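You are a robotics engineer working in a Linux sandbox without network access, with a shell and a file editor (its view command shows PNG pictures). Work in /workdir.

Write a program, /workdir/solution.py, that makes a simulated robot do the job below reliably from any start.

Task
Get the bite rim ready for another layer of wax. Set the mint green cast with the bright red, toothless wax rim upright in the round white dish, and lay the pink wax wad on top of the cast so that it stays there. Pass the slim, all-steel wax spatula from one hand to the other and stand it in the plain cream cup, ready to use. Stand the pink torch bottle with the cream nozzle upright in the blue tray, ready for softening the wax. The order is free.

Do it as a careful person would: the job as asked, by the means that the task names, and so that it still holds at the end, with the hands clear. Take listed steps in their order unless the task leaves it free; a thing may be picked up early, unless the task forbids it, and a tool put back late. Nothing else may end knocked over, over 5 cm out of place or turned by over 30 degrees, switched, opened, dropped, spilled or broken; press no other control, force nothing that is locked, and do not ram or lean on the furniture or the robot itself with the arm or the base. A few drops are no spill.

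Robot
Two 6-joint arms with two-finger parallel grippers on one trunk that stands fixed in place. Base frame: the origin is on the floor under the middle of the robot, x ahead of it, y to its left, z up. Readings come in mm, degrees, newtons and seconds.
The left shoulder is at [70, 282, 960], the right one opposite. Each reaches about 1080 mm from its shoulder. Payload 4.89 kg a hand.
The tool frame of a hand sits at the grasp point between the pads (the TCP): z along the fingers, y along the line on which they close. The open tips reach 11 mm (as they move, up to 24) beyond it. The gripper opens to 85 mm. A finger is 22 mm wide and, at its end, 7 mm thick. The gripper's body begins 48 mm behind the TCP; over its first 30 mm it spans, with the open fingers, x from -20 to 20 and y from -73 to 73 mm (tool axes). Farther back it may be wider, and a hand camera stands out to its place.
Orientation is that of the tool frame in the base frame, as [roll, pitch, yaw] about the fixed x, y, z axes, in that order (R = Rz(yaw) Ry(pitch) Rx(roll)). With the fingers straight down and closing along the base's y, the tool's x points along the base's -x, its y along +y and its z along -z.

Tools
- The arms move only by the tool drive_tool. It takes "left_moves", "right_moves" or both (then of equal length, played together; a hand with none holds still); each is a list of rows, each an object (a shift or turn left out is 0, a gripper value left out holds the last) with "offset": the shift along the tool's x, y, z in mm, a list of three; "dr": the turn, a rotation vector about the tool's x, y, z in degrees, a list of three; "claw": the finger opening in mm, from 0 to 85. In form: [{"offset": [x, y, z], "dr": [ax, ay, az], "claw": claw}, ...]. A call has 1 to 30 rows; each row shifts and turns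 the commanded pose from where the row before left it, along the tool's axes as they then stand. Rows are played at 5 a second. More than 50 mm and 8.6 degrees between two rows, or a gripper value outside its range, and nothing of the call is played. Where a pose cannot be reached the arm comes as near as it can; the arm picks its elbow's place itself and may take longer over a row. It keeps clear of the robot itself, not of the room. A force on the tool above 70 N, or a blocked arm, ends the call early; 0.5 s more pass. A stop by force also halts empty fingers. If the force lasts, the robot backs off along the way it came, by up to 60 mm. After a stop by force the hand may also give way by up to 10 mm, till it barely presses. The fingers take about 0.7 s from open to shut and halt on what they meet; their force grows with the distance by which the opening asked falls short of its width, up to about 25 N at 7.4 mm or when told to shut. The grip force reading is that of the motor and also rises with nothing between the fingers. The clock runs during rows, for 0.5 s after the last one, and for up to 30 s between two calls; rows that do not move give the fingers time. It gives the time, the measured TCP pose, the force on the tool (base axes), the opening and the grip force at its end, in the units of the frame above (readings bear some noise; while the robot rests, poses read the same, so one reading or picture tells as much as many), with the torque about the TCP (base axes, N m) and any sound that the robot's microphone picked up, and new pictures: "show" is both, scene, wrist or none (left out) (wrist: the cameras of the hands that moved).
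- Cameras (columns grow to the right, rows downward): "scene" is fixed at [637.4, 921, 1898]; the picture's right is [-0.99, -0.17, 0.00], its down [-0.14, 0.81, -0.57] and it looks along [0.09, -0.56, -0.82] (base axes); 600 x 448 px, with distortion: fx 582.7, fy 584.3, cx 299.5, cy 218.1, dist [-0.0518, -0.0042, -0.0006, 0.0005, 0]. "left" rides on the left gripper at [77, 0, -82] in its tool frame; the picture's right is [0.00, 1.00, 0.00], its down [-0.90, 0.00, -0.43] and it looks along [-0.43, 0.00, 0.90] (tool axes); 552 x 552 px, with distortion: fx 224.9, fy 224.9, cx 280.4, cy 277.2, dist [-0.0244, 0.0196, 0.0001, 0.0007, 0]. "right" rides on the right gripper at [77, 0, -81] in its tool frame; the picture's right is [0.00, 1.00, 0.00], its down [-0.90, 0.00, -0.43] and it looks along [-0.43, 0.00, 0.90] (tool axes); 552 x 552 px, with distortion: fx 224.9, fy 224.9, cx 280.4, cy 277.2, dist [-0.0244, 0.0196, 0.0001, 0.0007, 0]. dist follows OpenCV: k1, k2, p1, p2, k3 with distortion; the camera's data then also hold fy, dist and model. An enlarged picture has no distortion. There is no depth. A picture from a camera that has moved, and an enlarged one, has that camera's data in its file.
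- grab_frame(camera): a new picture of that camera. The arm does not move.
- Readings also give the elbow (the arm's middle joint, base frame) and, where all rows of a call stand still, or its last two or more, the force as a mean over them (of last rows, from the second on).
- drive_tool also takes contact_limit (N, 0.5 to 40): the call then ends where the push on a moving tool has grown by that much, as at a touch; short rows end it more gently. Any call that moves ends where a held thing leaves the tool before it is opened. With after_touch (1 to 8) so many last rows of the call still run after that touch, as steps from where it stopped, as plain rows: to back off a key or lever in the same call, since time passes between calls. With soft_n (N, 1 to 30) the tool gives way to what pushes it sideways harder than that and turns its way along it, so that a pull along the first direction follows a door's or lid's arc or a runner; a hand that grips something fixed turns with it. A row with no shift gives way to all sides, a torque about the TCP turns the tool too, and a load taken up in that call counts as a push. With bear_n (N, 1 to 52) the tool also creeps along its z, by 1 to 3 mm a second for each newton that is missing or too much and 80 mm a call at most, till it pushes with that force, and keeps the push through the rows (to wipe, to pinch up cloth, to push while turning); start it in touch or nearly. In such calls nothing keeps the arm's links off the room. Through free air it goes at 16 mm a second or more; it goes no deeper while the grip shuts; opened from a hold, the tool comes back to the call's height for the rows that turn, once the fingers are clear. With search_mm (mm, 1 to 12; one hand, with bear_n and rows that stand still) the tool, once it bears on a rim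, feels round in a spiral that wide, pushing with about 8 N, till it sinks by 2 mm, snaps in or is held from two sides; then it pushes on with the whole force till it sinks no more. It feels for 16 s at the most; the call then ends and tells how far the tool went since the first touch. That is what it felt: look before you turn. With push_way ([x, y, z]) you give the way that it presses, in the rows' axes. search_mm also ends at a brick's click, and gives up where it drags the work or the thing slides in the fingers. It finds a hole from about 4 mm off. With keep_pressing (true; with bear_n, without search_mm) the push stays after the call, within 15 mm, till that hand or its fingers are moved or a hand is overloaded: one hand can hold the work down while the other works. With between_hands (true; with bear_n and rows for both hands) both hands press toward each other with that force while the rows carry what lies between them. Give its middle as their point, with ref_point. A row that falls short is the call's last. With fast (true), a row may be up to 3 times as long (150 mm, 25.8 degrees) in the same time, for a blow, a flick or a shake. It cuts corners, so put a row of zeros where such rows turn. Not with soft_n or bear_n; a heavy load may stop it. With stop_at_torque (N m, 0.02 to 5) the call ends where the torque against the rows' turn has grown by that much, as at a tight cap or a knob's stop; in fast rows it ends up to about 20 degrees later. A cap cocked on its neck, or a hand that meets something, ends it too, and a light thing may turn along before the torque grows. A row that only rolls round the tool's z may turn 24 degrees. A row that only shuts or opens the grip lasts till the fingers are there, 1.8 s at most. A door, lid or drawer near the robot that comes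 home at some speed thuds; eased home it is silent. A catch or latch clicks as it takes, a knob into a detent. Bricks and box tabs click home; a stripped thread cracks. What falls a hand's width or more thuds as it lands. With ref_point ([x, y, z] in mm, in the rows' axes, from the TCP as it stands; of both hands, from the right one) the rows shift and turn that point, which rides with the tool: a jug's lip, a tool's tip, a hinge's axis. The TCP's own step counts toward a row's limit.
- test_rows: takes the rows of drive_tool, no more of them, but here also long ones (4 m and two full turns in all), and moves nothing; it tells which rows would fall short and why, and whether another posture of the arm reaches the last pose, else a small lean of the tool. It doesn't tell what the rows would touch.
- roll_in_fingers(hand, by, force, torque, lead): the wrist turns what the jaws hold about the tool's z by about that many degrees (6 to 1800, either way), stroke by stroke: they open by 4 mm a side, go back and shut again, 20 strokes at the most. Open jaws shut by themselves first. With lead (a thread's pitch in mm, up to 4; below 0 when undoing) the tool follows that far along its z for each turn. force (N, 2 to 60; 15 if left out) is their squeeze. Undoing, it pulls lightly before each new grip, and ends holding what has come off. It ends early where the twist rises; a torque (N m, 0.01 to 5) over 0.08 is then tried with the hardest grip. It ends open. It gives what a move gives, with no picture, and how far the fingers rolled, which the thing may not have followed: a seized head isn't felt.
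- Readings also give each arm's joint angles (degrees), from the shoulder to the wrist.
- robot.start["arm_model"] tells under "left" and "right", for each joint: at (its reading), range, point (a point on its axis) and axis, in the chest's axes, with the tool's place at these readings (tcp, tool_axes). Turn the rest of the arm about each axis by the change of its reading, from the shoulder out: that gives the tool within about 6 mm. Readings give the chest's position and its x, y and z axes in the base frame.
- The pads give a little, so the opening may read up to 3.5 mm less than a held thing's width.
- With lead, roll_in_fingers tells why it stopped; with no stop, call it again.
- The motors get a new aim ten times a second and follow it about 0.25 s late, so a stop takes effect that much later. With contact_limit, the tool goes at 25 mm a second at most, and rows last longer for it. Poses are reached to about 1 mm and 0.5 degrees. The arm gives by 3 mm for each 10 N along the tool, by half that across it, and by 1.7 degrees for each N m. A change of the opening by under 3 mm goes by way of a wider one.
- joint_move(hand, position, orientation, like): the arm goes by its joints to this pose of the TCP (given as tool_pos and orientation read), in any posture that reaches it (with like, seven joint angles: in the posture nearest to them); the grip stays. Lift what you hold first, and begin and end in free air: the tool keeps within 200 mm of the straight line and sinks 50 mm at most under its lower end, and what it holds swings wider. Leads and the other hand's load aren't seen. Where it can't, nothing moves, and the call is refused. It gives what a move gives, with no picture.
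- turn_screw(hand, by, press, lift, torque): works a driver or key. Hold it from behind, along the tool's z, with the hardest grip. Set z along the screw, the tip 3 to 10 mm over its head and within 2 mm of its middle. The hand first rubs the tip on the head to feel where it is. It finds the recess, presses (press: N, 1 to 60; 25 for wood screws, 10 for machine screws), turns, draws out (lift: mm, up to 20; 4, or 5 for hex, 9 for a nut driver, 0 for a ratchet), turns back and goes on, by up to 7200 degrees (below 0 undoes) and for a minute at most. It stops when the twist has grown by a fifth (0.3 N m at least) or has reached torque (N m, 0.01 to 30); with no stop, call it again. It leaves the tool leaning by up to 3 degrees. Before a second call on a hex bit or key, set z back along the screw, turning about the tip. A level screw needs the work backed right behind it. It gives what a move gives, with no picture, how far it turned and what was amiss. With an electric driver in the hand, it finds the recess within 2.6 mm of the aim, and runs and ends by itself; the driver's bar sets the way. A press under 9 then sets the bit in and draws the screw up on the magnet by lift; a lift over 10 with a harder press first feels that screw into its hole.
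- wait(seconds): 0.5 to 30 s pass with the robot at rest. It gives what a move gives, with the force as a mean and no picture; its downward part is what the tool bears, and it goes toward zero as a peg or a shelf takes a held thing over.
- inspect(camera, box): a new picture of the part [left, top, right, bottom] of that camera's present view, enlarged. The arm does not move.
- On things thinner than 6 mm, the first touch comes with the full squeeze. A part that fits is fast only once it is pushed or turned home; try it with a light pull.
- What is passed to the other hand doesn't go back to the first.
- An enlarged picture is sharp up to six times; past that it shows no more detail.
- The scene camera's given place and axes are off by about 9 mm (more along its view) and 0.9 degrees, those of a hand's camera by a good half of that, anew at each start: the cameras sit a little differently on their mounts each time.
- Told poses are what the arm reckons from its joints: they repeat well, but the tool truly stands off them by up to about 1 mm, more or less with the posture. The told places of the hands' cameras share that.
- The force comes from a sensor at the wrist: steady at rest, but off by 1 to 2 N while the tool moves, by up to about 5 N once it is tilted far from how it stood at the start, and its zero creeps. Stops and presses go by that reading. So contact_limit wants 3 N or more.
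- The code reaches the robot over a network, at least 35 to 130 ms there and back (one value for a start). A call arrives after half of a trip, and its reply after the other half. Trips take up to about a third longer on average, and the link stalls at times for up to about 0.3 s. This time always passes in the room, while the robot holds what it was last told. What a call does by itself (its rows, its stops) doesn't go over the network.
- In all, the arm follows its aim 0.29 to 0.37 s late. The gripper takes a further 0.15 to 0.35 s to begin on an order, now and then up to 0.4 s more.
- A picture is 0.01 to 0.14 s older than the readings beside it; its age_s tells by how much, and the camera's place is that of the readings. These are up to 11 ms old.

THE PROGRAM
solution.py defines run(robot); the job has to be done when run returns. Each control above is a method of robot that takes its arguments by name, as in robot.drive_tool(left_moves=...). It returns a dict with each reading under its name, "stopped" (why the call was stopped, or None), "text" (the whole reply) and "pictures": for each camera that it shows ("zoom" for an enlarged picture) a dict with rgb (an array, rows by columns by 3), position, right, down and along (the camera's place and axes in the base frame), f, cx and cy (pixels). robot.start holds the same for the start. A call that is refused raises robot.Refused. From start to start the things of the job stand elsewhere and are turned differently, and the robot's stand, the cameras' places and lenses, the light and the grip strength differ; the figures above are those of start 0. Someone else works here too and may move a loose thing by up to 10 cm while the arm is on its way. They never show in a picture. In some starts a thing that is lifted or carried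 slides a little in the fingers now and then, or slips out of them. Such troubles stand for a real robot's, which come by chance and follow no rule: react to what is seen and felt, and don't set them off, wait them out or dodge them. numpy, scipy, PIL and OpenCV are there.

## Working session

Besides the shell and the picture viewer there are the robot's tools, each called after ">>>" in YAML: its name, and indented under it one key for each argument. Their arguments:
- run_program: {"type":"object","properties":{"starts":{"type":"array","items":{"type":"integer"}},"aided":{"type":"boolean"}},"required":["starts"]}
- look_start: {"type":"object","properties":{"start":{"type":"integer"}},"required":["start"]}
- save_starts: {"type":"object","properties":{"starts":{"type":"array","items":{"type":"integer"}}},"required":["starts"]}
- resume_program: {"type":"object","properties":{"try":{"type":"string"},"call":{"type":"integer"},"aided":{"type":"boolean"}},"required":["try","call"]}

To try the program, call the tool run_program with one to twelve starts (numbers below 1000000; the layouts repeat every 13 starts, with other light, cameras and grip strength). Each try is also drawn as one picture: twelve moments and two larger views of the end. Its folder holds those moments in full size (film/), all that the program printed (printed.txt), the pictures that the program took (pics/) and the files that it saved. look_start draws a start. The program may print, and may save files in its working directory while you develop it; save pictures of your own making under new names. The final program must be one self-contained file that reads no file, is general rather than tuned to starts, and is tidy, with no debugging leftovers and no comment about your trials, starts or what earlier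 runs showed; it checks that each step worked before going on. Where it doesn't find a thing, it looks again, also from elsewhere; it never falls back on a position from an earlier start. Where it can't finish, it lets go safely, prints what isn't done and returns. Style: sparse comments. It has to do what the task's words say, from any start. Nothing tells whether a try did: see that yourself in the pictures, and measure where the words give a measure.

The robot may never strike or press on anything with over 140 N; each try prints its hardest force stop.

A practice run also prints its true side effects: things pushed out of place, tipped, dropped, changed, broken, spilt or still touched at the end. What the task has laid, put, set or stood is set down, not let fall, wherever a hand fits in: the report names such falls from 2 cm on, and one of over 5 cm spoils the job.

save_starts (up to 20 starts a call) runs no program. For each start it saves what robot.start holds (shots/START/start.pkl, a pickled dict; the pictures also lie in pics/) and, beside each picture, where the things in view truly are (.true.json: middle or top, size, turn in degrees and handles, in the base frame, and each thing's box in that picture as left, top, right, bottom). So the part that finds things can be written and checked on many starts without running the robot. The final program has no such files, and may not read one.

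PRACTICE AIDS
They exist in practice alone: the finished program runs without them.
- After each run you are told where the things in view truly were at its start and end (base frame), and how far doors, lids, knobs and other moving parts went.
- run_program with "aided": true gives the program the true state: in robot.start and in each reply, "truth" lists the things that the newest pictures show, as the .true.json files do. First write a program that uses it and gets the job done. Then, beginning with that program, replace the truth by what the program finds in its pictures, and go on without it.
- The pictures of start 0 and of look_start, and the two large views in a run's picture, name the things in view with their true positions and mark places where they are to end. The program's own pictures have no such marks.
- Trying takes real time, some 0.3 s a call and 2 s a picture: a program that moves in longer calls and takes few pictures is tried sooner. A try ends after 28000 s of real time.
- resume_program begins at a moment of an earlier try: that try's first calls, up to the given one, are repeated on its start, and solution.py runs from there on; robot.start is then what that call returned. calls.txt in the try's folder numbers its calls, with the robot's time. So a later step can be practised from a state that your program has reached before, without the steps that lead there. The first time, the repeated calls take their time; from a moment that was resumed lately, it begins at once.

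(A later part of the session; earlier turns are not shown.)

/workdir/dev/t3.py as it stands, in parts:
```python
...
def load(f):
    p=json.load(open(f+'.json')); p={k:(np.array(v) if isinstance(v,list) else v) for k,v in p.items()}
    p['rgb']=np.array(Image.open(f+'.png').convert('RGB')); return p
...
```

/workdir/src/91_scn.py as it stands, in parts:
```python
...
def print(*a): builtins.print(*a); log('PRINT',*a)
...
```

View /workdir/runs/020_start59/film.png

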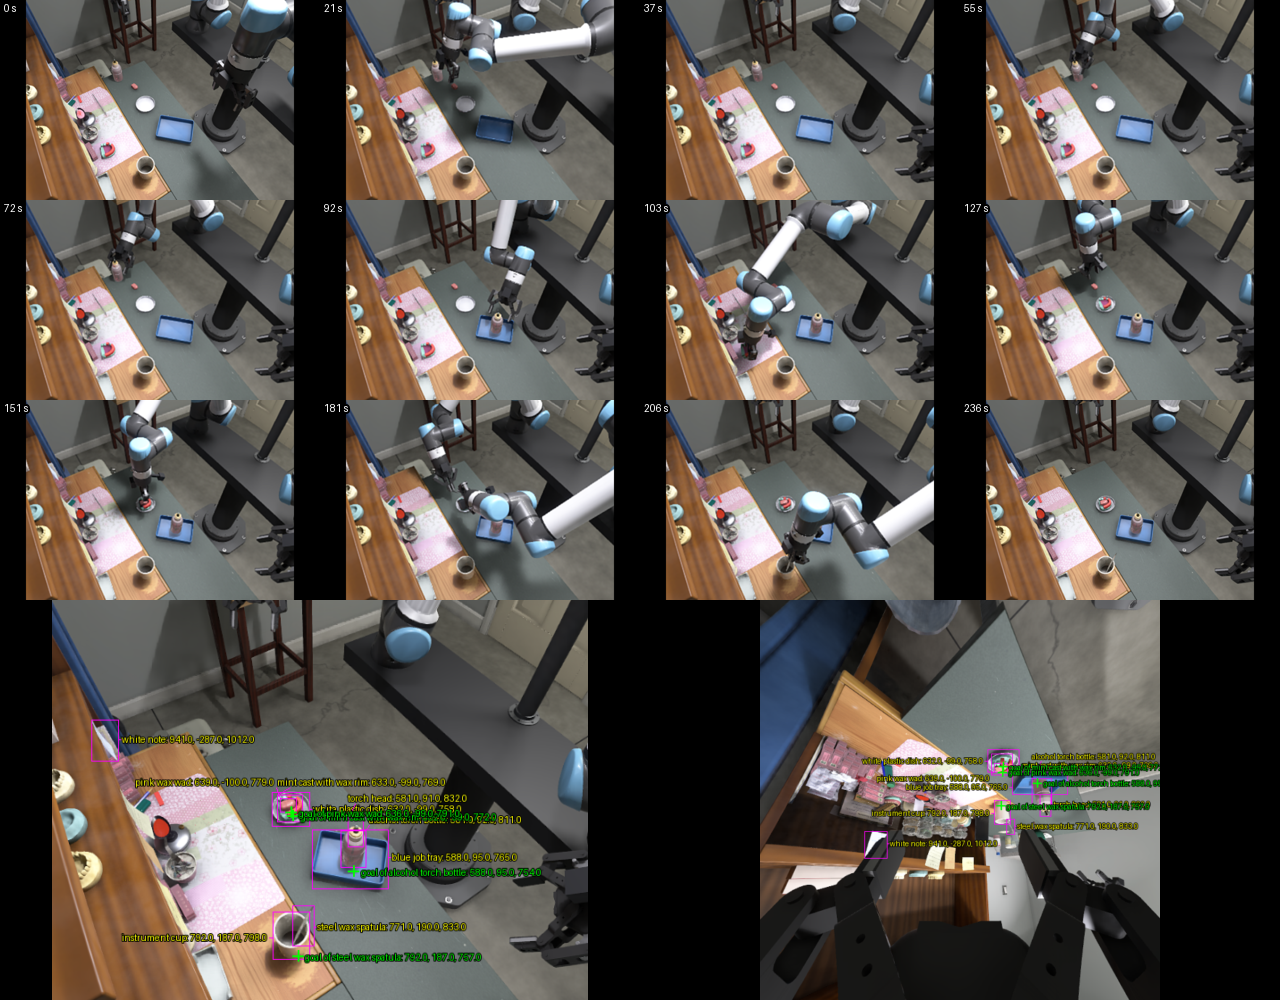

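>>> run_program:
  starts: [73019,184552,290871,336204,417733,508166,623390,701458,799921,845017,912684,987305]

```text
start 73019: the program ran to its end; ended at 232 s after 155 calls; force stops 0; side effects: none; picture: runs/021_start73019/film.png
truly, at the start (base frame, mm): mint cast with wax rim middle [781.0, 163.0, 766.0], turned -110.0 degrees; white plastic dish middle [632.0, -6.0, 758.0], turned 120.0 degrees; steel wax spatula middle [777.0, -126.0, 754.0], turned 94.0 degrees; instrument cup middle [794.0, 308.0, 798.0], turned -116.0 degrees; alcohol torch bottle middle [620.0, -230.0, 807.0], turned -90.0 degrees; finished tray top [591.0, 214.0, 754.0], turned 114.0 degrees; pink wax wad middle [477.0, -81.0, 760.0], turned 159.0 degrees; torch head middle [620.0, -231.0, 828.0], turned -90.0 degrees; white note middle [891.0, -187.0, 1012.0], turned -90.0 degrees; cream note middle [885.0, 22.0, 1012.0], turned -90.0 degrees; wax sheet box middle [1000.0, -250.0, 1101.0], turned -87.0 degrees; wax sheet box middle [1000.0, -250.0, 1073.0], turned -90.0 degrees; yellow note middle [892.0, 218.0, 1027.0], turned -90.0 degrees; blue job tray middle [591.0, 214.0, 765.0], turned 114.0 degrees; cream study cast middle [987.0, -61.0, 1074.0], turned -76.0 degrees; beige note middle [893.0, 103.0, 1012.0], turned -90.0 degrees
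truly, at the end (base frame, mm): mint cast with wax rim middle [633.0, -5.0, 769.0], turned -112.0 degrees; white plastic dish middle [632.0, -6.0, 758.0], turned 120.0 degrees; steel wax spatula middle [772.0, 309.0, 833.0], turned 180.0 degrees; instrument cup middle [794.0, 308.0, 798.0], turned -116.0 degrees; alcohol torch bottle middle [591.0, 215.0, 811.0], turned -90.0 degrees; finished tray top [591.0, 214.0, 754.0], turned 114.0 degrees; pink wax wad middle [638.0, -8.0, 779.0], turned 70.0 degrees; torch head middle [591.0, 214.0, 832.0], turned -90.0 degrees; blue job tray middle [591.0, 214.0, 765.0], turned 114.0 degrees; yellow note middle [892.0, 218.0, 1027.0], turned -90.0 degrees; white note middle [891.0, -187.0, 1012.0], turned -90.0 degrees; black phone middle [913.0, 370.0, 829.0], turned -46.0 degrees
truly, parts that move: tooth case lid turns from 0 (shut) to 150 (open) degrees: -0 at the start, -0 to -0 on the way, -0 at the end; tooth case lid turns from 0 (shut) to 150 (open) degrees: -0 at the start, -0 to -0 on the way, -0 at the end; tooth case lid turns from 0 (shut) to 150 (open) degrees: -0 at the start, -0 to -0 on the way, -0 at the end; tooth case lid turns from 0 (shut) to 150 (open) degrees: -0 at the start, -0 to -0 on the way, -0 at the end; tooth case lid turns from 0 (shut) to 150 (open) degrees: -0 at the start, -0 to -0 on the way, -0 at the end; tooth case lid turns from 0 (shut) to 150 (open) degrees: -0 at the start, -0 to -0 on the way, -0 at the end; tooth case lid turns from 0 (shut) to 150 (open) degrees: -0 at the start, -0 to -0 on the way, -0 at the end; tooth case lid turns from 0 (shut) to 150 (open) degrees: -0 at the start, -0 to -0 on the way, -0 at the end
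wad: the wad is not where it was last seen

start 184552: the program ran to its end; ended at 223 s after 144 calls; force stops 0; side effects: none; picture: runs/021_start184552/film.png
truly, at the start (base frame, mm): mint cast with wax rim middle [862.0, 56.0, 766.0], turned -12.0 degrees; white plastic dish middle [517.0, -292.0, 758.0], turned -96.0 degrees; steel wax spatula middle [809.0, -211.0, 754.0], turned -117.0 degrees; instrument cup middle [864.0, 160.0, 798.0], turned 62.0 degrees; alcohol torch bottle middle [670.0, -330.0, 807.0], turned -90.0 degrees; finished tray top [622.0, 289.0, 754.0], turned -101.0 degrees; pink wax wad middle [763.0, -359.0, 760.0], turned 60.0 degrees; torch head middle [670.0, -331.0, 828.0], turned -90.0 degrees; blue job tray middle [622.0, 289.0, 765.0], turned -101.0 degrees; white note middle [941.0, -287.0, 1012.0], turned -90.0 degrees; yellow note middle [942.0, 118.0, 1027.0], turned -90.0 degrees; beige note middle [943.0, 3.0, 1012.0], turned -90.0 degrees
truly, at the end (base frame, mm): mint cast with wax rim middle [517.0, -290.0, 769.0], turned -14.0 degrees; white plastic dish middle [517.0, -292.0, 758.0], turned -96.0 degrees; steel wax spatula middle [842.0, 160.0, 833.0], turned 1.0 degrees; instrument cup middle [864.0, 160.0, 798.0], turned 62.0 degrees; alcohol torch bottle middle [622.0, 289.0, 811.0], turned -90.0 degrees; finished tray top [622.0, 289.0, 754.0], turned -101.0 degrees; pink wax wad middle [517.0, -284.0, 779.0], turned -4.0 degrees; torch head middle [622.0, 288.0, 832.0], turned -90.0 degrees; blue job tray middle [622.0, 289.0, 765.0], turned -101.0 degrees; white note middle [941.0, -287.0, 1012.0], turned -90.0 degrees
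truly, parts that move: tooth case lid turns from 0 (shut) to 150 (open) degrees: -0 at the start, -0 to -0 on the way, -0 at the end; tooth case lid turns from 0 (shut) to 150 (open) degrees: -0 at the start, -0 to -0 on the way, -0 at the end; tooth case lid turns from 0 (shut) to 150 (open) degrees: -0 at the start, -0 to -0 on the way, -0 at the end; tooth case lid turns from 0 (shut) to 150 (open) degrees: -0 at the start, -0 to -0 on the way, -0 at the end; tooth case lid turns from 0 (shut) to 150 (open) degrees: -0 at the start, -0 to -0 on the way, -0 at the end; tooth case lid turns from 0 (shut) to 150 (open) degrees: -0 at the start, -0 to -0 on the way, -0 at the end; tooth case lid turns from 0 (shut) to 150 (open) degrees: -0 at the start, -0 to -0 on the way, -0 at the end; tooth case lid turns from 0 (shut) to 150 (open) degrees: -0 at the start, -0 to -0 on the way, -0 at the end

start 290871: the program ran to its end; ended at 236 s after 157 calls; force stops 0; side effects: none; picture: runs/021_start290871/film.png
truly, at the start (base frame, mm): mint cast with wax rim middle [890.0, 85.0, 766.0], turned -159.0 degrees; white plastic dish middle [620.0, -134.0, 758.0], turned 123.0 degrees; steel wax spatula middle [862.0, -140.0, 754.0], turned -93.0 degrees; instrument cup middle [876.0, 240.0, 798.0], turned -16.0 degrees; alcohol torch bottle middle [720.0, -280.0, 807.0], turned -90.0 degrees; finished tray top [706.0, 186.0, 754.0], turned -46.0 degrees; pink wax wad middle [843.0, -325.0, 760.0], turned 105.0 degrees; torch head middle [720.0, -281.0, 828.0], turned -90.0 degrees; blue job tray middle [706.0, 186.0, 765.0], turned -46.0 degrees
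truly, at the end (base frame, mm): mint cast with wax rim middle [622.0, -136.0, 769.0], turned -159.0 degrees; white plastic dish middle [620.0, -134.0, 758.0], turned 123.0 degrees; steel wax spatula middle [854.0, 236.0, 833.0], turned 1.0 degrees; instrument cup middle [876.0, 240.0, 798.0], turned -16.0 degrees; alcohol torch bottle middle [709.0, 183.0, 811.0], turned -90.0 degrees; finished tray top [706.0, 186.0, 754.0], turned -46.0 degrees; pink wax wad middle [624.0, -142.0, 779.0], turned 21.0 degrees; torch head middle [709.0, 182.0, 832.0], turned -90.0 degrees; blue job tray middle [706.0, 186.0, 765.0], turned -46.0 degrees
truly, parts that move: tooth case lid turns from 0 (shut) to 150 (open) degrees: -0 at the start, -0 to -0 on the way, -0 at the end; tooth case lid turns from 0 (shut) to 150 (open) degrees: -0 at the start, -0 to -0 on the way, -0 at the end; tooth case lid turns from 0 (shut) to 150 (open) degrees: -0 at the start, -0 to -0 on the way, -0 at the end; tooth case lid turns from 0 (shut) to 150 (open) degrees: -0 at the start, -0 to -0 on the way, -0 at the end; tooth case lid turns from 0 (shut) to 150 (open) degrees: -0 at the start, -0 to -0 on the way, -0 at the end; tooth case lid turns from 0 (shut) to 150 (open) degrees: -0 at the start, -0 to -0 on the way, -0 at the end; tooth case lid turns from 0 (shut) to 150 (open) degrees: -0 at the start, -0 to -0 on the way, -0 at the end; tooth case lid turns from 0 (shut) to 150 (open) degrees: -0 at the start, -0 to -0 on the way, -0 at the end
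wad: the wad slipped from the right hand

start 336204: the program ran to its end; ended at 230 s after 161 calls; force stops 0; side effects: none; picture: runs/021_start336204/film.png
truly, at the start (base frame, mm): mint cast with wax rim middle [781.0, 163.0, 766.0], turned -110.0 degrees; white plastic dish middle [632.0, -6.0, 758.0], turned 120.0 degrees; steel wax spatula middle [777.0, -126.0, 754.0], turned 94.0 degrees; instrument cup middle [794.0, 308.0, 798.0], turned -116.0 degrees; alcohol torch bottle middle [620.0, -230.0, 807.0], turned -90.0 degrees; finished tray top [591.0, 214.0, 754.0], turned 114.0 degrees; pink wax wad middle [477.0, -81.0, 760.0], turned 159.0 degrees; torch head middle [620.0, -231.0, 828.0], turned -90.0 degrees; white note middle [891.0, -187.0, 1012.0], turned -90.0 degrees; blue job tray middle [591.0, 214.0, 765.0], turned 114.0 degrees; yellow note middle [892.0, 218.0, 1027.0], turned -90.0 degrees; cream note middle [885.0, 22.0, 1012.0], turned -90.0 degrees; beige note middle [893.0, 103.0, 1012.0], turned -90.0 degrees; wick holder middle [865.0, -69.0, 777.0], turned -90.0 degrees
truly, at the end (base frame, mm): mint cast with wax rim middle [632.0, -9.0, 769.0], turned -112.0 degrees; white plastic dish middle [632.0, -7.0, 758.0], turned 120.0 degrees; steel wax spatula middle [772.0, 307.0, 833.0], turned -178.0 degrees; instrument cup middle [794.0, 308.0, 798.0], turned -116.0 degrees; alcohol torch bottle middle [588.0, 210.0, 811.0], turned -92.0 degrees; finished tray top [591.0, 214.0, 754.0], turned 114.0 degrees; pink wax wad middle [633.0, -10.0, 782.0], turned -2.0 degrees; torch head middle [588.0, 209.0, 832.0], turned -92.0 degrees; blue job tray middle [591.0, 214.0, 765.0], turned 114.0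 degrees; yellow note middle [892.0, 218.0, 1027.0], turned -90.0 degrees; white note middle [891.0, -187.0, 1012.0], turned -90.0 degrees; black phone middle [913.0, 370.0, 829.0], turned -46.0 degrees
truly, parts that move: tooth case lid turns from 0 (shut) to 150 (open) degrees: -0 at the start, -0 to -0 on the way, -0 at the end; tooth case lid turns from 0 (shut) to 150 (open) degrees: -0 at the start, -0 to -0 on the way, -0 at the end; tooth case lid turns from 0 (shut) to 150 (open) degrees: -0 at the start, -0 to -0 on the way, -0 at the end; tooth case lid turns from 0 (shut) to 150 (open) degrees: -0 at the start, -0 to -0 on the way, -0 at the end; tooth case lid turns from 0 (shut) to 150 (open) degrees: -0 at the start, -0 to -0 on the way, -0 at the end; tooth case lid turns from 0 (shut) to 150 (open) degrees: -0 at the start, -0 to -0 on the way, -0 at the end; tooth case lid turns from 0 (shut) to 150 (open) degrees: -0 at the start, -0 to -0 on the way, -0 at the end; tooth case lid turns from 0 (shut) to 150 (open) degrees: -0 at the start, -0 to -0 on the way, -0 at the end
wad: the wad slipped from the right hand

start 417733: the program ran to its end; ended at 236 s after 142 calls; force stops 0; side effects: none; picture: runs/021_start417733/film.png
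truly, at the start (base frame, mm): mint cast with wax rim middle [862.0, 56.0, 766.0], turned -12.0 degrees; white plastic dish middle [517.0, -292.0, 758.0], turned -96.0 degrees; steel wax spatula middle [809.0, -211.0, 754.0], turned -117.0 degrees; instrument cup middle [864.0, 160.0, 798.0], turned 62.0 degrees; alcohol torch bottle middle [670.0, -330.0, 807.0], turned -90.0 degrees; finished tray top [622.0, 289.0, 754.0], turned -101.0 degrees; pink wax wad middle [763.0, -359.0, 760.0], turned 60.0 degrees; torch head middle [670.0, -331.0, 828.0], turned -90.0 degrees; white note middle [941.0, -287.0, 1012.0], turned -90.0 degrees; cream note middle [935.0, -78.0, 1012.0], turned -90.0 degrees
truly, at the end (base frame, mm): mint cast with wax rim middle [518.0, -290.0, 769.0], turned -12.0 degrees; white plastic dish middle [517.0, -292.0, 758.0], turned -96.0 degrees; steel wax spatula middle [843.0, 162.0, 832.0], turned 0.0 degrees; instrument cup middle [864.0, 160.0, 798.0], turned 62.0 degrees; alcohol torch bottle middle [623.0, 292.0, 811.0], turned -90.0 degrees; finished tray top [622.0, 289.0, 754.0], turned -101.0 degrees; pink wax wad middle [518.0, -281.0, 778.0], turned -4.0 degrees; torch head middle [623.0, 291.0, 832.0], turned -90.0 degrees; blue job tray middle [622.0, 289.0, 765.0], turned -101.0 degrees; white note middle [941.0, -287.0, 1012.0], turned -90.0 degrees
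truly, parts that move: tooth case lid turns from 0 (shut) to 150 (open) degrees: -0 at the start, -0 to -0 on the way, -0 at the end; tooth case lid turns from 0 (shut) to 150 (open) degrees: -0 at the start, -0 to -0 on the way, -0 at the end; tooth case lid turns from 0 (shut) to 150 (open) degrees: -0 at the start, -0 to -0 on the way, -0 at the end; tooth case lid turns from 0 (shut) to 150 (open) degrees: -0 at the start, -0 to -0 on the way, -0 at the end; tooth case lid turns from 0 (shut) to 150 (open) degrees: -0 at the start, -0 to -0 on the way, -0 at the end; tooth case lid turns from 0 (shut) to 150 (open) degrees: -0 at the start, -0 to -0 on the way, -0 at the end; tooth case lid turns from 0 (shut) to 150 (open) degrees: -0 at the start, -0 to -0 on the way, -0 at the end; tooth case lid turns from 0 (shut) to 150 (open) degrees: -0 at the start, -0 to -0 on the way, -0 at the end

start 508166: the program ran to its end; ended at 245 s after 157 calls; force stops 0; side effects: none; picture: runs/021_start508166/film.png
truly, at the start (base frame, mm): mint cast with wax rim middle [890.0, 85.0, 766.0], turned -159.0 degrees; white plastic dish middle [620.0, -134.0, 758.0], turned 123.0 degrees; steel wax spatula middle [862.0, -140.0, 754.0], turned -93.0 degrees; instrument cup middle [876.0, 240.0, 798.0], turned -16.0 degrees; alcohol torch bottle middle [720.0, -280.0, 807.0], turned -90.0 degrees; finished tray top [706.0, 186.0, 754.0], turned -46.0 degrees; pink wax wad middle [843.0, -325.0, 760.0], turned 105.0 degrees; torch head middle [720.0, -281.0, 828.0], turned -90.0 degrees; blue job tray middle [706.0, 186.0, 765.0], turned -46.0 degrees
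truly, at the end (base frame, mm): mint cast with wax rim middle [621.0, -136.0, 769.0], turned -163.0 degrees; white plastic dish middle [620.0, -134.0, 758.0], turned 123.0 degrees; steel wax spatula middle [855.0, 239.0, 832.0], turned 2.0 degrees; instrument cup middle [876.0, 240.0, 798.0], turned -16.0 degrees; alcohol torch bottle middle [708.0, 186.0, 811.0], turned -90.0 degrees; finished tray top [706.0, 186.0, 754.0], turned -46.0 degrees; pink wax wad middle [623.0, -140.0, 779.0], turned 19.0 degrees; torch head middle [708.0, 185.0, 832.0], turned -90.0 degrees; blue job tray middle [706.0, 186.0, 765.0], turned -46.0 degrees
truly, parts that move: tooth case lid turns from 0 (shut) to 150 (open) degrees: -0 at the start, -0 to -0 on the way, -0 at the end; tooth case lid turns from 0 (shut) to 150 (open) degrees: -0 at the start, -0 to -0 on the way, -0 at the end; tooth case lid turns from 0 (shut) to 150 (open) degrees: -0 at the start, -0 to -0 on the way, -0 at the end; tooth case lid turns from 0 (shut) to 150 (open) degrees: -0 at the start, -0 to -0 on the way, -0 at the end; tooth case lid turns from 0 (shut) to 150 (open) degrees: -0 at the start, -0 to -0 on the way, -0 at the end; tooth case lid turns from 0 (shut) to 150 (open) degrees: -0 at the start, -0 to -0 on the way, -0 at the end; tooth case lid turns from 0 (shut) to 150 (open) degrees: -0 at the start, -0 to -0 on the way, -0 at the end; tooth case lid turns from 0 (shut) to 150 (open) degrees: -0 at the start, -0 to -0 on the way, -0 at the end
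cast: the cast slipped from the left hand

start 623390: the program ran to its end; ended at 247 s after 169 calls; force stops 0; side effects: white dish was pushed out of place; picture: runs/021_start623390/film.png
truly, at the start (base frame, mm): mint cast with wax rim middle [842.0, 174.0, 766.0], turned -19.0 degrees; white plastic dish middle [678.0, 60.0, 758.0], turned -166.0 degrees; steel wax spatula middle [875.0, -119.0, 754.0], turned -85.0 degrees; instrument cup middle [833.0, 371.0, 798.0], turned 156.0 degrees; alcohol torch bottle middle [720.0, -180.0, 807.0], turned -90.0 degrees; finished tray top [628.0, 303.0, 754.0], turned 68.0 degrees; pink wax wad middle [616.0, -71.0, 760.0], turned 60.0 degrees; torch head middle [720.0, -181.0, 828.0], turned -90.0 degrees; white note middle [991.0, -138.0, 1012.0], turned -90.0 degrees; yellow note middle [992.0, 268.0, 1027.0], turned -90.0 degrees; blue job tray middle [628.0, 303.0, 765.0], turned 68.0 degrees; beige note middle [993.0, 153.0, 1012.0], turned -90.0 degrees; cream note middle [985.0, 72.0, 1012.0], turned -90.0 degrees
truly, at the end (base frame, mm): mint cast with wax rim middle [605.0, 173.0, 769.0], turned 60.0 degrees; white plastic dish middle [607.0, 176.0, 758.0], turned -149.0 degrees; steel wax spatula middle [811.0, 370.0, 832.0], turned -3.0 degrees; instrument cup middle [833.0, 371.0, 798.0], turned 156.0 degrees; alcohol torch bottle middle [622.0, 304.0, 811.0], turned -79.0 degrees; finished tray top [628.0, 304.0, 754.0], turned 68.0 degrees; pink wax wad middle [600.0, 174.0, 779.0], turned 72.0 degrees; torch head middle [622.0, 303.0, 832.0], turned -79.0 degrees; blue job tray middle [628.0, 304.0, 765.0], turned 68.0 degrees
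truly, parts that move: tooth case lid turns from 0 (shut) to 150 (open) degrees: -0 at the start, -0 to -0 on the way, -0 at the end; tooth case lid turns from 0 (shut) to 150 (open) degrees: -0 at the start, -0 to -0 on the way, -0 at the end; tooth case lid turns from 0 (shut) to 150 (open) degrees: -0 at the start, -0 to -0 on the way, -0 at the end; tooth case lid turns from 0 (shut) to 150 (open) degrees: -0 at the start, -0 to -0 on the way, -0 at the end; tooth case lid turns from 0 (shut) to 150 (open) degrees: -0 at the start, -0 to -0 on the way, -0 at the end; tooth case lid turns from 0 (shut) to 150 (open) degrees: -0 at the start, -0 to -0 on the way, -0 at the end; tooth case lid turns from 0 (shut) to 150 (open) degrees: -0 at the start, -0 to -0 on the way, -0 at the end; tooth case lid turns from 0 (shut) to 150 (open) degrees: -0 at the start, -0 to -0 on the way, -0 at the end
torch: the torch does not sit in the fingers as it was taken

start 701458: the program ran to its end; ended at 217 s after 142 calls; force stops 0; side effects: none; picture: runs/021_start701458/film.png
truly, at the start (base frame, mm): mint cast with wax rim middle [862.0, 56.0, 766.0], turned -12.0 degrees; white plastic dish middle [517.0, -292.0, 758.0], turned -96.0 degrees; steel wax spatula middle [809.0, -211.0, 754.0], turned -117.0 degrees; instrument cup middle [864.0, 160.0, 798.0], turned 62.0 degrees; alcohol torch bottle middle [670.0, -330.0, 807.0], turned -90.0 degrees; finished tray top [622.0, 289.0, 754.0], turned -101.0 degrees; pink wax wad middle [764.0, -359.0, 760.0], turned 60.0 degrees; torch head middle [670.0, -331.0, 828.0], turned -90.0 degrees; blue job tray middle [622.0, 289.0, 765.0], turned -101.0 degrees; yellow note middle [942.0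, 118.0, 1027.0], turned -90.0 degrees; beige note middle [943.0, 3.0, 1012.0], turned -90.0 degrees; cream note middle [935.0, -78.0, 1012.0], turned -90.0 degrees
truly, at the end (base frame, mm): mint cast with wax rim middle [516.0, -291.0, 769.0], turned -15.0 degrees; white plastic dish middle [517.0, -293.0, 758.0], turned -96.0 degrees; steel wax spatula middle [842.0, 160.0, 833.0], turned 0.0 degrees; instrument cup middle [864.0, 160.0, 798.0], turned 62.0 degrees; alcohol torch bottle middle [621.0, 288.0, 811.0], turned -89.0 degrees; finished tray top [622.0, 289.0, 754.0], turned -101.0 degrees; pink wax wad middle [516.0, -285.0, 779.0], turned -9.0 degrees; torch head middle [621.0, 287.0, 832.0], turned -89.0 degrees; blue job tray middle [622.0, 289.0, 765.0], turned -101.0 degrees; white note middle [941.0, -287.0, 1012.0], turned -90.0 degrees
truly, parts that move: tooth case lid turns from 0 (shut) to 150 (open) degrees: -0 at the start, -0 to -0 on the way, -0 at the end; tooth case lid turns from 0 (shut) to 150 (open) degrees: -0 at the start, -0 to -0 on the way, -0 at the end; tooth case lid turns from 0 (shut) to 150 (open) degrees: -0 at the start, -0 to -0 on the way, -0 at the end; tooth case lid turns from 0 (shut) to 150 (open) degrees: -0 at the start, -0 to -0 on the way, -0 at the end; tooth case lid turns from 0 (shut) to 150 (open) degrees: -0 at the start, -0 to -0 on the way, -0 at the end; tooth case lid turns from 0 (shut) to 150 (open) degrees: -0 at the start, -0 to -0 on the way, -0 at the end; tooth case lid turns from 0 (shut) to 150 (open) degrees: -0 at the start, -0 to -0 on the way, -0 at the end; tooth case lid turns from 0 (shut) to 150 (open) degrees: -0 at the start, -0 to -0 on the way, -0 at the end

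start 799921: the program ran to its end; ended at 236 s after 154 calls; force stops 0; side effects: none; picture: runs/021_start799921/film.png
truly, at the start (base frame, mm): mint cast with wax rim middle [891.0, 216.0, 766.0], turned -107.0 degrees; white plastic dish middle [721.0, 145.0, 758.0], turned -74.0 degrees; steel wax spatula middle [882.0, -26.0, 754.0], turned 92.0 degrees; instrument cup middle [918.0, 431.0, 798.0], turned -112.0 degrees; alcohol torch bottle middle [770.0, -130.0, 807.0], turned -90.0 degrees; finished tray top [740.0, 419.0, 754.0], turned -57.0 degrees; pink wax wad middle [600.0, 104.0, 760.0], turned 21.0 degrees; blue job tray middle [740.0, 419.0, 765.0], turned -57.0 degrees; torch head middle [770.0, -131.0, 828.0], turned -90.0 degrees
truly, at the end (base frame, mm): mint cast with wax rim middle [720.0, 145.0, 769.0], turned -112.0 degrees; white plastic dish middle [720.0, 145.0, 758.0], turned -74.0 degrees; steel wax spatula middle [897.0, 430.0, 832.0], turned 179.0 degrees; instrument cup middle [918.0, 431.0, 798.0], turned -112.0 degrees; alcohol torch bottle middle [739.0, 417.0, 811.0], turned -91.0 degrees; finished tray top [740.0, 419.0, 754.0], turned -57.0 degrees; pink wax wad middle [725.0, 141.0, 779.0], turned 66.0 degrees; torch head middle [739.0, 416.0, 832.0], turned -91.0 degrees; blue job tray middle [740.0, 419.0, 765.0], turned -57.0 degrees
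truly, parts that move: tooth case lid turns from 0 (shut) to 150 (open) degrees: -0 at the start, -0 to -0 on the way, -0 at the end; tooth case lid turns from 0 (shut) to 150 (open) degrees: -0 at the start, -0 to -0 on the way, -0 at the end; tooth case lid turns from 0 (shut) to 150 (open) degrees: -0 at the start, -0 to -0 on the way, -0 at the end; tooth case lid turns from 0 (shut) to 150 (open) degrees: -0 at the start, -0 to -0 on the way, -0 at the end; tooth case lid turns from 0 (shut) to 150 (open) degrees: -0 at the start, -0 to -0 on the way, -0 at the end; tooth case lid turns from 0 (shut) to 150 (open) degrees: -0 at the start, -0 to -0 on the way, -0 at the end; tooth case lid turns from 0 (shut) to 150 (open) degrees: -0 at the start, -0 to -0 on the way, -0 at the end
wad: the wad is not where it was last seen

start 845017: the program ran to its end; ended at 280 s after 190 calls; force stops 0; side effects: none; picture: runs/021_start845017/film.png
truly, at the start (base frame, mm): mint cast with wax rim middle [862.0, 56.0, 766.0], turned -12.0 degrees; white plastic dish middle [517.0, -292.0, 758.0], turned -96.0 degrees; steel wax spatula middle [809.0, -211.0, 754.0], turned -117.0 degrees; instrument cup middle [864.0, 160.0, 798.0], turned 62.0 degrees; alcohol torch bottle middle [670.0, -330.0, 807.0], turned -90.0 degrees; finished tray top [622.0, 289.0, 754.0], turned -101.0 degrees; pink wax wad middle [763.0, -359.0, 760.0], turned 60.0 degrees; torch head middle [670.0, -331.0, 828.0], turned -90.0 degrees; white note middle [941.0, -287.0, 1012.0], turned -90.0 degrees; blue job tray middle [622.0, 289.0, 765.0], turned -101.0 degrees; cream note middle [935.0, -78.0, 1012.0], turned -90.0 degrees; red wax strip middle [902.0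, -309.0, 753.0], turned -90.0 degrees; tooth case lid middle [976.0, -415.0, 811.0], turned to -0.0 degrees (shut 0.0, open 150.0); tooth case lid middle [981.0, -392.0, 811.0], turned to -0.0 degrees (shut 0.0, open 150.0); wick holder middle [915.0, -169.0, 777.0], turned -90.0 degrees; tooth case middle [976.0, -415.0, 803.0], turned -175.0 degrees
truly, at the end (base frame, mm): mint cast with wax rim middle [516.0, -292.0, 769.0], turned -10.0 degrees; white plastic dish middle [517.0, -293.0, 758.0], turned -96.0 degrees; steel wax spatula middle [842.0, 161.0, 833.0], turned 1.0 degrees; instrument cup middle [864.0, 160.0, 798.0], turned 62.0 degrees; alcohol torch bottle middle [622.0, 288.0, 811.0], turned -91.0 degrees; finished tray top [622.0, 289.0, 754.0], turned -101.0 degrees; pink wax wad middle [517.0, -285.0, 778.0], turned -3.0 degrees; torch head middle [622.0, 287.0, 832.0], turned -91.0 degrees; blue job tray middle [622.0, 289.0, 765.0], turned -101.0 degrees; white note middle [941.0, -287.0, 1012.0], turned -90.0 degrees
truly, parts that move: tooth case lid turns from 0 (shut) to 150 (open) degrees: -0 at the start, -0 to -0 on the way, -0 at the end; tooth case lid turns from 0 (shut) to 150 (open) degrees: -0 at the start, -0 to -0 on the way, -0 at the end; tooth case lid turns from 0 (shut) to 150 (open) degrees: -0 at the start, -0 to -0 on the way, -0 at the end; tooth case lid turns from 0 (shut) to 150 (open) degrees: -0 at the start, -0 to -0 on the way, -0 at the end; tooth case lid turns from 0 (shut) to 150 (open) degrees: -0 at the start, -0 to -0 on the way, -0 at the end; tooth case lid turns from 0 (shut) to 150 (open) degrees: -0 at the start, -0 to -0 on the way, -0 at the end; tooth case lid turns from 0 (shut) to 150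 (open) degrees: -0 at the start, -0 to -0 on the way, -0 at the end; tooth case lid turns from 0 (shut) to 150 (open) degrees: -0 at the start, -0 to -0 on the way, -0 at the end
torch: the torch does not sit in the fingers as it was taken
cast: the cast slipped from the right hand
wad: the wad slipped from the right hand

start 912684: the program ran to its end; ended at 224 s after 143 calls; force stops 0; side effects: none; picture: runs/021_start912684/film.png
truly, at the start (base frame, mm): mint cast with wax rim middle [787.0, 204.0, 766.0], turned -88.0 degrees; white plastic dish middle [527.0, 8.0, 758.0], turned -128.0 degrees; steel wax spatula middle [738.0, -69.0, 754.0], turned 84.0 degrees; instrument cup middle [749.0, 384.0, 798.0], turned 141.0 degrees; alcohol torch bottle middle [620.0, -180.0, 807.0], turned -90.0 degrees; finished tray top [561.0, 304.0, 754.0], turned -47.0 degrees; pink wax wad middle [527.0, -150.0, 760.0], turned 114.0 degrees; torch head middle [620.0, -181.0, 828.0], turned -90.0 degrees; white note middle [891.0, -137.0, 1012.0], turned -90.0 degrees; blue job tray middle [561.0, 304.0, 765.0], turned -47.0 degrees; yellow note middle [892.0, 268.0, 1027.0], turned -90.0 degrees; beige note middle [893.0, 153.0, 1012.0], turned -90.0 degrees; cream note middle [885.0, 72.0, 1012.0], turned -90.0 degrees
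truly, at the end (base frame, mm): mint cast with wax rim middle [531.0, 5.0, 769.0], turned -92.0 degrees; white plastic dish middle [527.0, 7.0, 758.0], turned -128.0 degrees; steel wax spatula middle [727.0, 383.0, 833.0], turned 179.0 degrees; instrument cup middle [749.0, 384.0, 798.0], turned 141.0 degrees; alcohol torch bottle middle [558.0, 303.0, 811.0], turned -95.0 degrees; finished tray top [561.0, 304.0, 754.0], turned -47.0 degrees; pink wax wad middle [537.0, 4.0, 779.0], turned 88.0 degrees; torch head middle [558.0, 302.0, 832.0], turned -95.0 degrees; blue job tray middle [561.0, 304.0, 765.0], turned -47.0 degrees; yellow note middle [892.0, 268.0, 1027.0], turned -90.0 degrees; beige note middle [893.0, 153.0, 1012.0], turned -90.0 degrees; white note middle [891.0, -137.0, 1012.0], turned -90.0 degrees; black phone middle [913.0, 420.0, 829.0], turned -46.0 degrees
truly, parts that move: tooth case lid turns from 0 (shut) to 150 (open) degrees: -0 at the start, -0 to -0 on the way, -0 at the end; tooth case lid turns from 0 (shut) to 150 (open) degrees: -0 at the start, -0 to -0 on the way, -0 at the end; tooth case lid turns from 0 (shut) to 150 (open) degrees: -0 at the start, -0 to -0 on the way, -0 at the end; tooth case lid turns from 0 (shut) to 150 (open) degrees: -0 at the start, -0 to -0 on the way, -0 at the end; tooth case lid turns from 0 (shut) to 150 (open) degrees: -0 at the start, -0 to -0 on the way, -0 at the end; tooth case lid turns from 0 (shut) to 150 (open) degrees: -0 at the start, -0 to -0 on the way, -0 at the end

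start 987305: the program ran to its end; ended at 209 s after 142 calls; force stops 0; side effects: none; picture: runs/021_start987305/film.png
truly, at the start (base frame, mm): mint cast with wax rim middle [887.0, 22.0, 766.0], turned -106.0 degrees; white plastic dish middle [632.0, -99.0, 758.0], turned -49.0 degrees; steel wax spatula middle [827.0, -226.0, 754.0], turned 94.0 degrees; instrument cup middle [792.0, 187.0, 798.0], turned -140.0 degrees; alcohol torch bottle middle [670.0, -330.0, 807.0], turned -90.0 degrees; finished tray top [588.0, 95.0, 754.0], turned 136.0 degrees; pink wax wad middle [626.0, -227.0, 760.0], turned 14.0 degrees; torch head middle [670.0, -331.0, 828.0], turned -90.0 degrees; blue job tray middle [588.0, 95.0, 765.0], turned 136.0 degrees; yellow note middle [942.0, 118.0, 1027.0], turned -90.0 degrees; white note middle [941.0, -287.0, 1012.0], turned -90.0 degrees
truly, at the end (base frame, mm): mint cast with wax rim middle [633.0, -98.0, 769.0], turned -112.0 degrees; white plastic dish middle [632.0, -98.0, 758.0], turned -49.0 degrees; steel wax spatula middle [770.0, 189.0, 833.0], turned 179.0 degrees; instrument cup middle [792.0, 187.0, 798.0], turned -140.0 degrees; alcohol torch bottle middle [587.0, 98.0, 811.0], turned -90.0 degrees; finished tray top [588.0, 95.0, 754.0], turned 136.0 degrees; pink wax wad middle [638.0, -101.0, 779.0], turned 62.0 degrees; torch head middle [587.0, 97.0, 832.0], turned -90.0 degrees; white note middle [941.0, -287.0, 1012.0], turned -90.0 degrees; blue job tray middle [588.0, 95.0, 765.0], turned 136.0 degrees
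truly, parts that move: tooth case lid turns from 0 (shut) to 150 (open) degrees: -0 at the start, -0 to -0 on the way, -0 at the end; tooth case lid turns from 0 (shut) to 150 (open) degrees: -0 at the start, -0 to -0 on the way, -0 at the end; tooth case lid turns from 0 (shut) to 150 (open) degrees: -0 at the start, -0 to -0 on the way, -0 at the end; tooth case lid turns from 0 (shut) to 150 (open) degrees: -0 at the start, -0 to -0 on the way, -0 at the end; tooth case lid turns from 0 (shut) to 150 (open) degrees: -0 at the start, -0 to -0 on the way, -0 at the end; tooth case lid turns from 0 (shut) to 150 (open) degrees: -0 at the start, -0 to -0 on the way, -0 at the end; tooth case lid turns from 0 (shut) to 150 (open) degrees: -0 at the start, -0 to -0 on the way, -0 at the end; tooth case lid turns from 0 (shut) to 150 (open) degrees: -0 at the start, -0 to -0 on the way, -0 at the end
```

```bash
cd /workdir; sed -n 25,62p runs/021_start623390/calls.txt | tr '\n' ';'; echo; ls runs/021_start623390/film; python3 - <<'EOF'
import glob,json,cv2,numpy as np
d='/workdir/runs/021_start623390/pics/'
fs=sorted(glob.glob(d+'*.png'))
for i,f in enumerate(fs):
    j=json.load(open(f[:-4]+'.json'))
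    if 14<=i<=40: print(i,f.split('/')[-1],np.round(j['position']),round(j['f']))
EOF
```

```text
25 34.9 s inspect;26 35.3 s inspect;27 35.6 s inspect;28 39.2 s drive_tool;29 42.6 s drive_tool;30 42.8 s inspect;31 43.1 s inspect;32 45.2 s inspect;33 46.0 s inspect;34 49.5 s drive_tool;35 53.4 s drive_tool;36 53.5 s inspect;37 55.6 s drive_tool;38 55.7 s inspect;39 57.0 s drive_tool;40 59.4 s drive_tool;41 62.1 s drive_tool;42 63.7 s drive_tool;43 63.8 s inspect;44 68.0 s drive_tool;45 68.1 s inspect;46 68.4 s inspect;47 69.6 s drive_tool;48 71.4 s drive_tool;49 73.2 s drive_tool;50 74.6 s drive_tool;51 74.7 s inspect;52 74.9 s inspect;53 75.2 s inspect;54 75.5 s inspect;55 77.2 s drive_tool;56 77.3 s inspect;57 79.5 s drive_tool;58 79.7 s inspect;59 81.0 s drive_tool;60 83.4 s drive_tool;61 86.0 s drive_tool;62 87.6 s drive_tool;
00_0s.png
01_21s.png
02_43s.png
03_56s.png
04_73s.png
05_92s.png
06_113s.png
07_135s.png
08_159s.png
09_177s.png
10_213s.png
11_247s.png
14 027_zoom.png [ 677.  300. 1150.] 1007
15 028_zoom.png [ 677.  300. 1150.] 1142
16 029_zoom.png [ 677.  300. 1150.] 898
17 030_zoom.png [ 677.  300. 1150.] 1238
18 031_zoom.png [ 677.  300. 1150.] 514
19 036_zoom.png [ 678. -100. 1150.] 315
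20 037_zoom.png [ 678. -100. 1150.] 1334
21 038_zoom.png [ 678. -100. 1150.] 997
22 039_zoom.png [ 678. -100. 1150.] 855
23 043_zoom.png [557. -90. 873.] 464
24 046_zoom.png [ 593. -111.  840.] 275
25 052_zoom.png [ 618. -126.  837.] 226
26 055_zoom.png [559. 208. 867.] 226
27 056_zoom.png [559. 208. 867.] 252
28 062_zoom.png [499. 243. 925.] 226
29 063_zoom.png [499. 243. 925.] 226
30 064_zoom.png [ 467. -485. 1086.] 1269
31 065_zoom.png [499. 243. 925.] 437
32 067_zoom.png [512. 234. 874.] 460
33 070_zoom.png [551. 211. 840.] 279
34 076_zoom.png [576. 196. 838.] 226
35 078_zoom.png [538. 367. 868.] 226
36 079_zoom.png [538. 367. 868.] 226
37 088_zoom.png [466. 390. 878.] 226
38 089_zoom.png [466. 390. 878.] 461
39 092_zoom.png [769. 193. 953.] 626
40 094_zoom.png [770. 195. 900.] 458
```

View /workdir/runs/021_start623390/film.png

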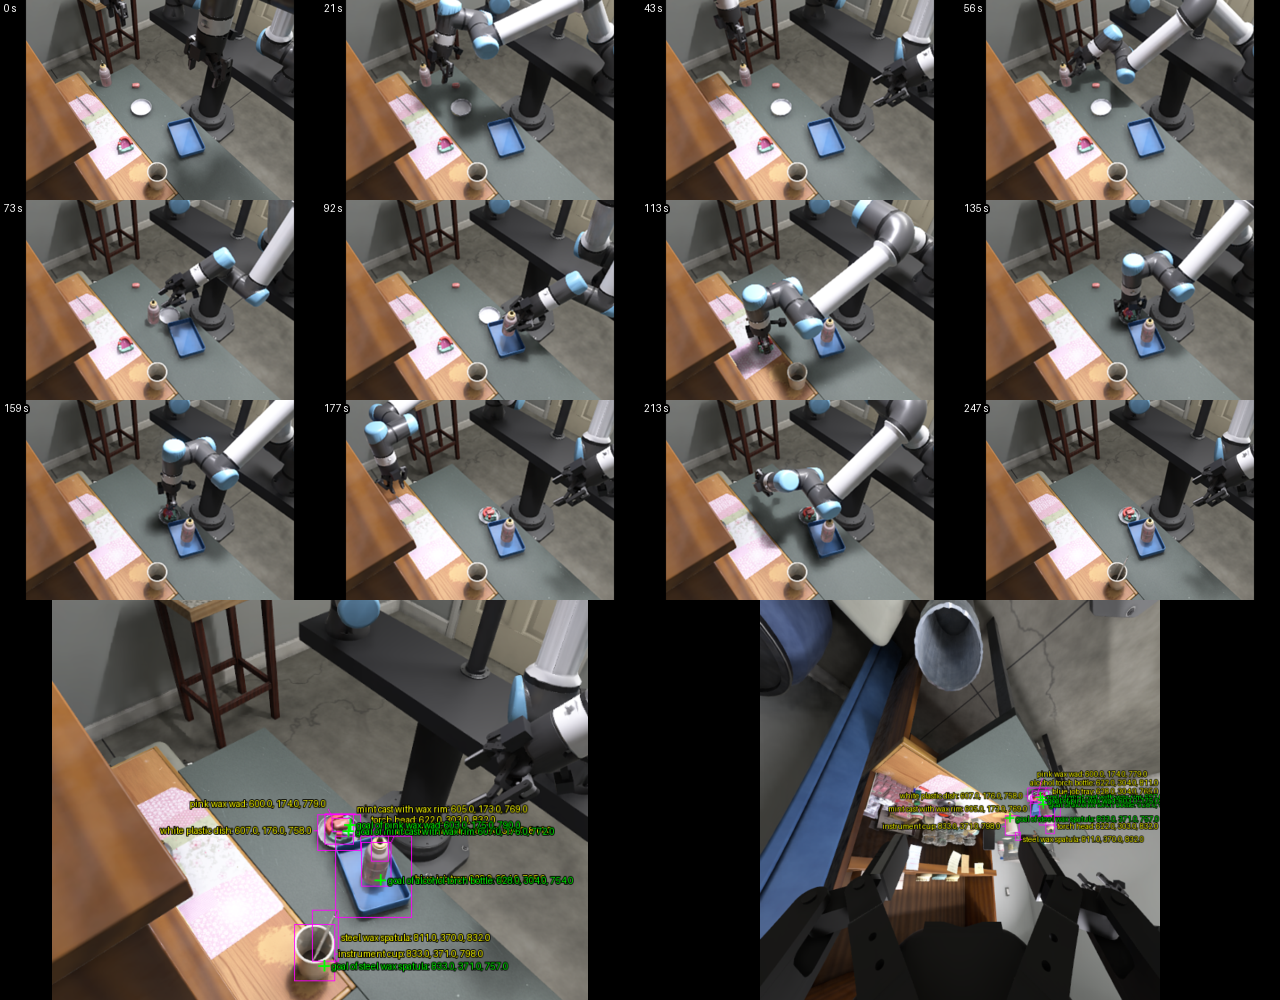

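```bash
cd /workdir && python3 - <<'EOF'
import glob,cv2,numpy as np
d='/workdir/runs/021_start623390/pics/'
ims=[cv2.resize(cv2.imread(d+n+'_zoom.png'),(400,400)) for n in ('052','055','056','062')]
cv2.imwrite('/tmp/drag.png',np.hstack(ims))
EOF
grep -h "slide" runs/01[5-8]*/printed.txt | awk '{print}' | grep -i torch | sort | uniq -c | sort -k1,1nr | head -5; cat src/90_dev.py | head -70
```

```text
# ================= development only
import pickle, time, sys, traceback
import builtins
_f=open('dev.txt','w')
def log(*a): builtins.print(*a,file=_f,flush=True)
def print(*a): builtins.print(*a); log('PRINT',*a)
np.set_printoptions(precision=1, suppress=True, linewidth=200)
NAMES={'cast':'mint cast with wax rim','dish':'white plastic dish','spatula':'steel wax spatula','cup':'instrument cup','torch':'alcohol torch bottle','tray':'finished tray','wad':'pink wax wad'}
def true_place(T,n):
    t=T[NAMES[n]]; c=t.get('centre',t.get('top'))
    return np.array([c[0],c[1],t['foot_top_z'][0] if 'foot_top_z' in t else 750,t['yaw']+{'cast':-90,'wad':90}.get(n,0)],float)
class Spy:
    def __init__(s,robot):
        s.r=robot; s.start=robot.start; s.Refused=robot.Refused; s.T={}; s.n=0; s.t=0; s.log=[]; s.take(robot.start)
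    def take(s,o):
        for t in o.get('truth') or []:
            old=s.T.get(t['name']); s.T[t['name']]=t
            if old is not None and t['name'] in NAMES.values():
                a,b=(np.array(x.get('centre',x.get('top'))) for x in (old,t))
                if np.abs(a-b).max()>3: log('      truth',t['name'],a,'->',b,t.get('yaw'),t.get('tilt'))
    def __getattr__(s,k):
        f=getattr(s.r,k)
        def g(**kw):
            o=f(**kw); s.n+=1; s.t=o.get('time_s',s.t)
            if k=='drive_tool':
                for h in('left','right'):
                    if h+'_moves' in kw:
                        log(f"  #{s.n} t{s.t} {h} n{len(kw[h+'_moves'])}",np.array(o[h+'_tool_pos']),np.array(o[h+'_orientation']),'F',np.array(o[h+'_wrist_force']),'open',o[h+'_opening'],o[h+'_grasp_force'],(o['stopped'] or '')[:110])
                extra=[l for l in o['text'].split('\n') if l and not l.startswith(('time_s','left_','right_','chest','left joints','right joints','stopped in','truth'))]
                if extra: log('   TEXT',str(extra)[:400])
            s.take(o)
            return o
        return g
def stack():
    out=[]; f=sys._getframe(2); name=None
    while f and f.f_code.co_name!='run':
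        if not f.f_code.co_name.startswith(('<','_')): out.append(f.f_code.co_name)
        name=name or f.f_locals.get('name'); f=f.f_back
    return '/'.join(out[::-1]),name
_view=Eyes.view
def _v(self,hand,*a,**k):
    v=_view(self,hand,*a,**k)
    if v is not None:
        r=self.robot; p=dict(v.picture); p['rgb']=cv2.imencode('.png',p['rgb'])[1]; path,name=stack()
        r.log.append(dict(tag=f'{path}:{name}',n=r.n,side=hand.side,picture=p,fix=hand.fix.copy(),gain=hand.gain,blockers=v.blockers,truth=dict(r.T),pose=hand.pose,opening=hand.opening,places={k:x.copy() for k,x in self.bench.places.items()},origin=self.bench.origin,load=tuple(hand.load) if hand.load else None,args=a))
    return v
Eyes.view=_v
def error(T,n,p):
    if p is None or NAMES[n] not in T: return ''
    d=p-true_place(T,n); d[3]=wrap(d[3],SYMMETRY[n]) if SYMMETRY[n] else 0
    return d.round().astype(int)
_sight=Eyes.sighting
def _s(self,name,hand,centre):
    p,s=_sight(self,name,hand,centre)
    log(f' SEE #{self.robot.n}',stack()[0],name,hand.side,'%.2f'%s,p,'err',error(self.robot.T,name,p)); return p,s
Eyes.sighting=_s
_check=Eyes.slide_of_load
def _c(self,hand):
    s=_check(self,hand)
    log(f' LOAD #{self.robot.n}',hand.load.name,'slid %.1f'%s,'err',error(self.robot.T,hand.load.name,hand.load_place)); return s
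Eyes.slide_of_load=_c
_filled=filled
def filled(v,c):
    x=_filled(v,c); log(' FILLED %.3f'%x); return x
_cal=calibrate
def calibrate(v,c):
    x=_cal(v,c); log(' CAL',x[0].round(2).tolist(),x[1]); return x
_rel=Job.release
```

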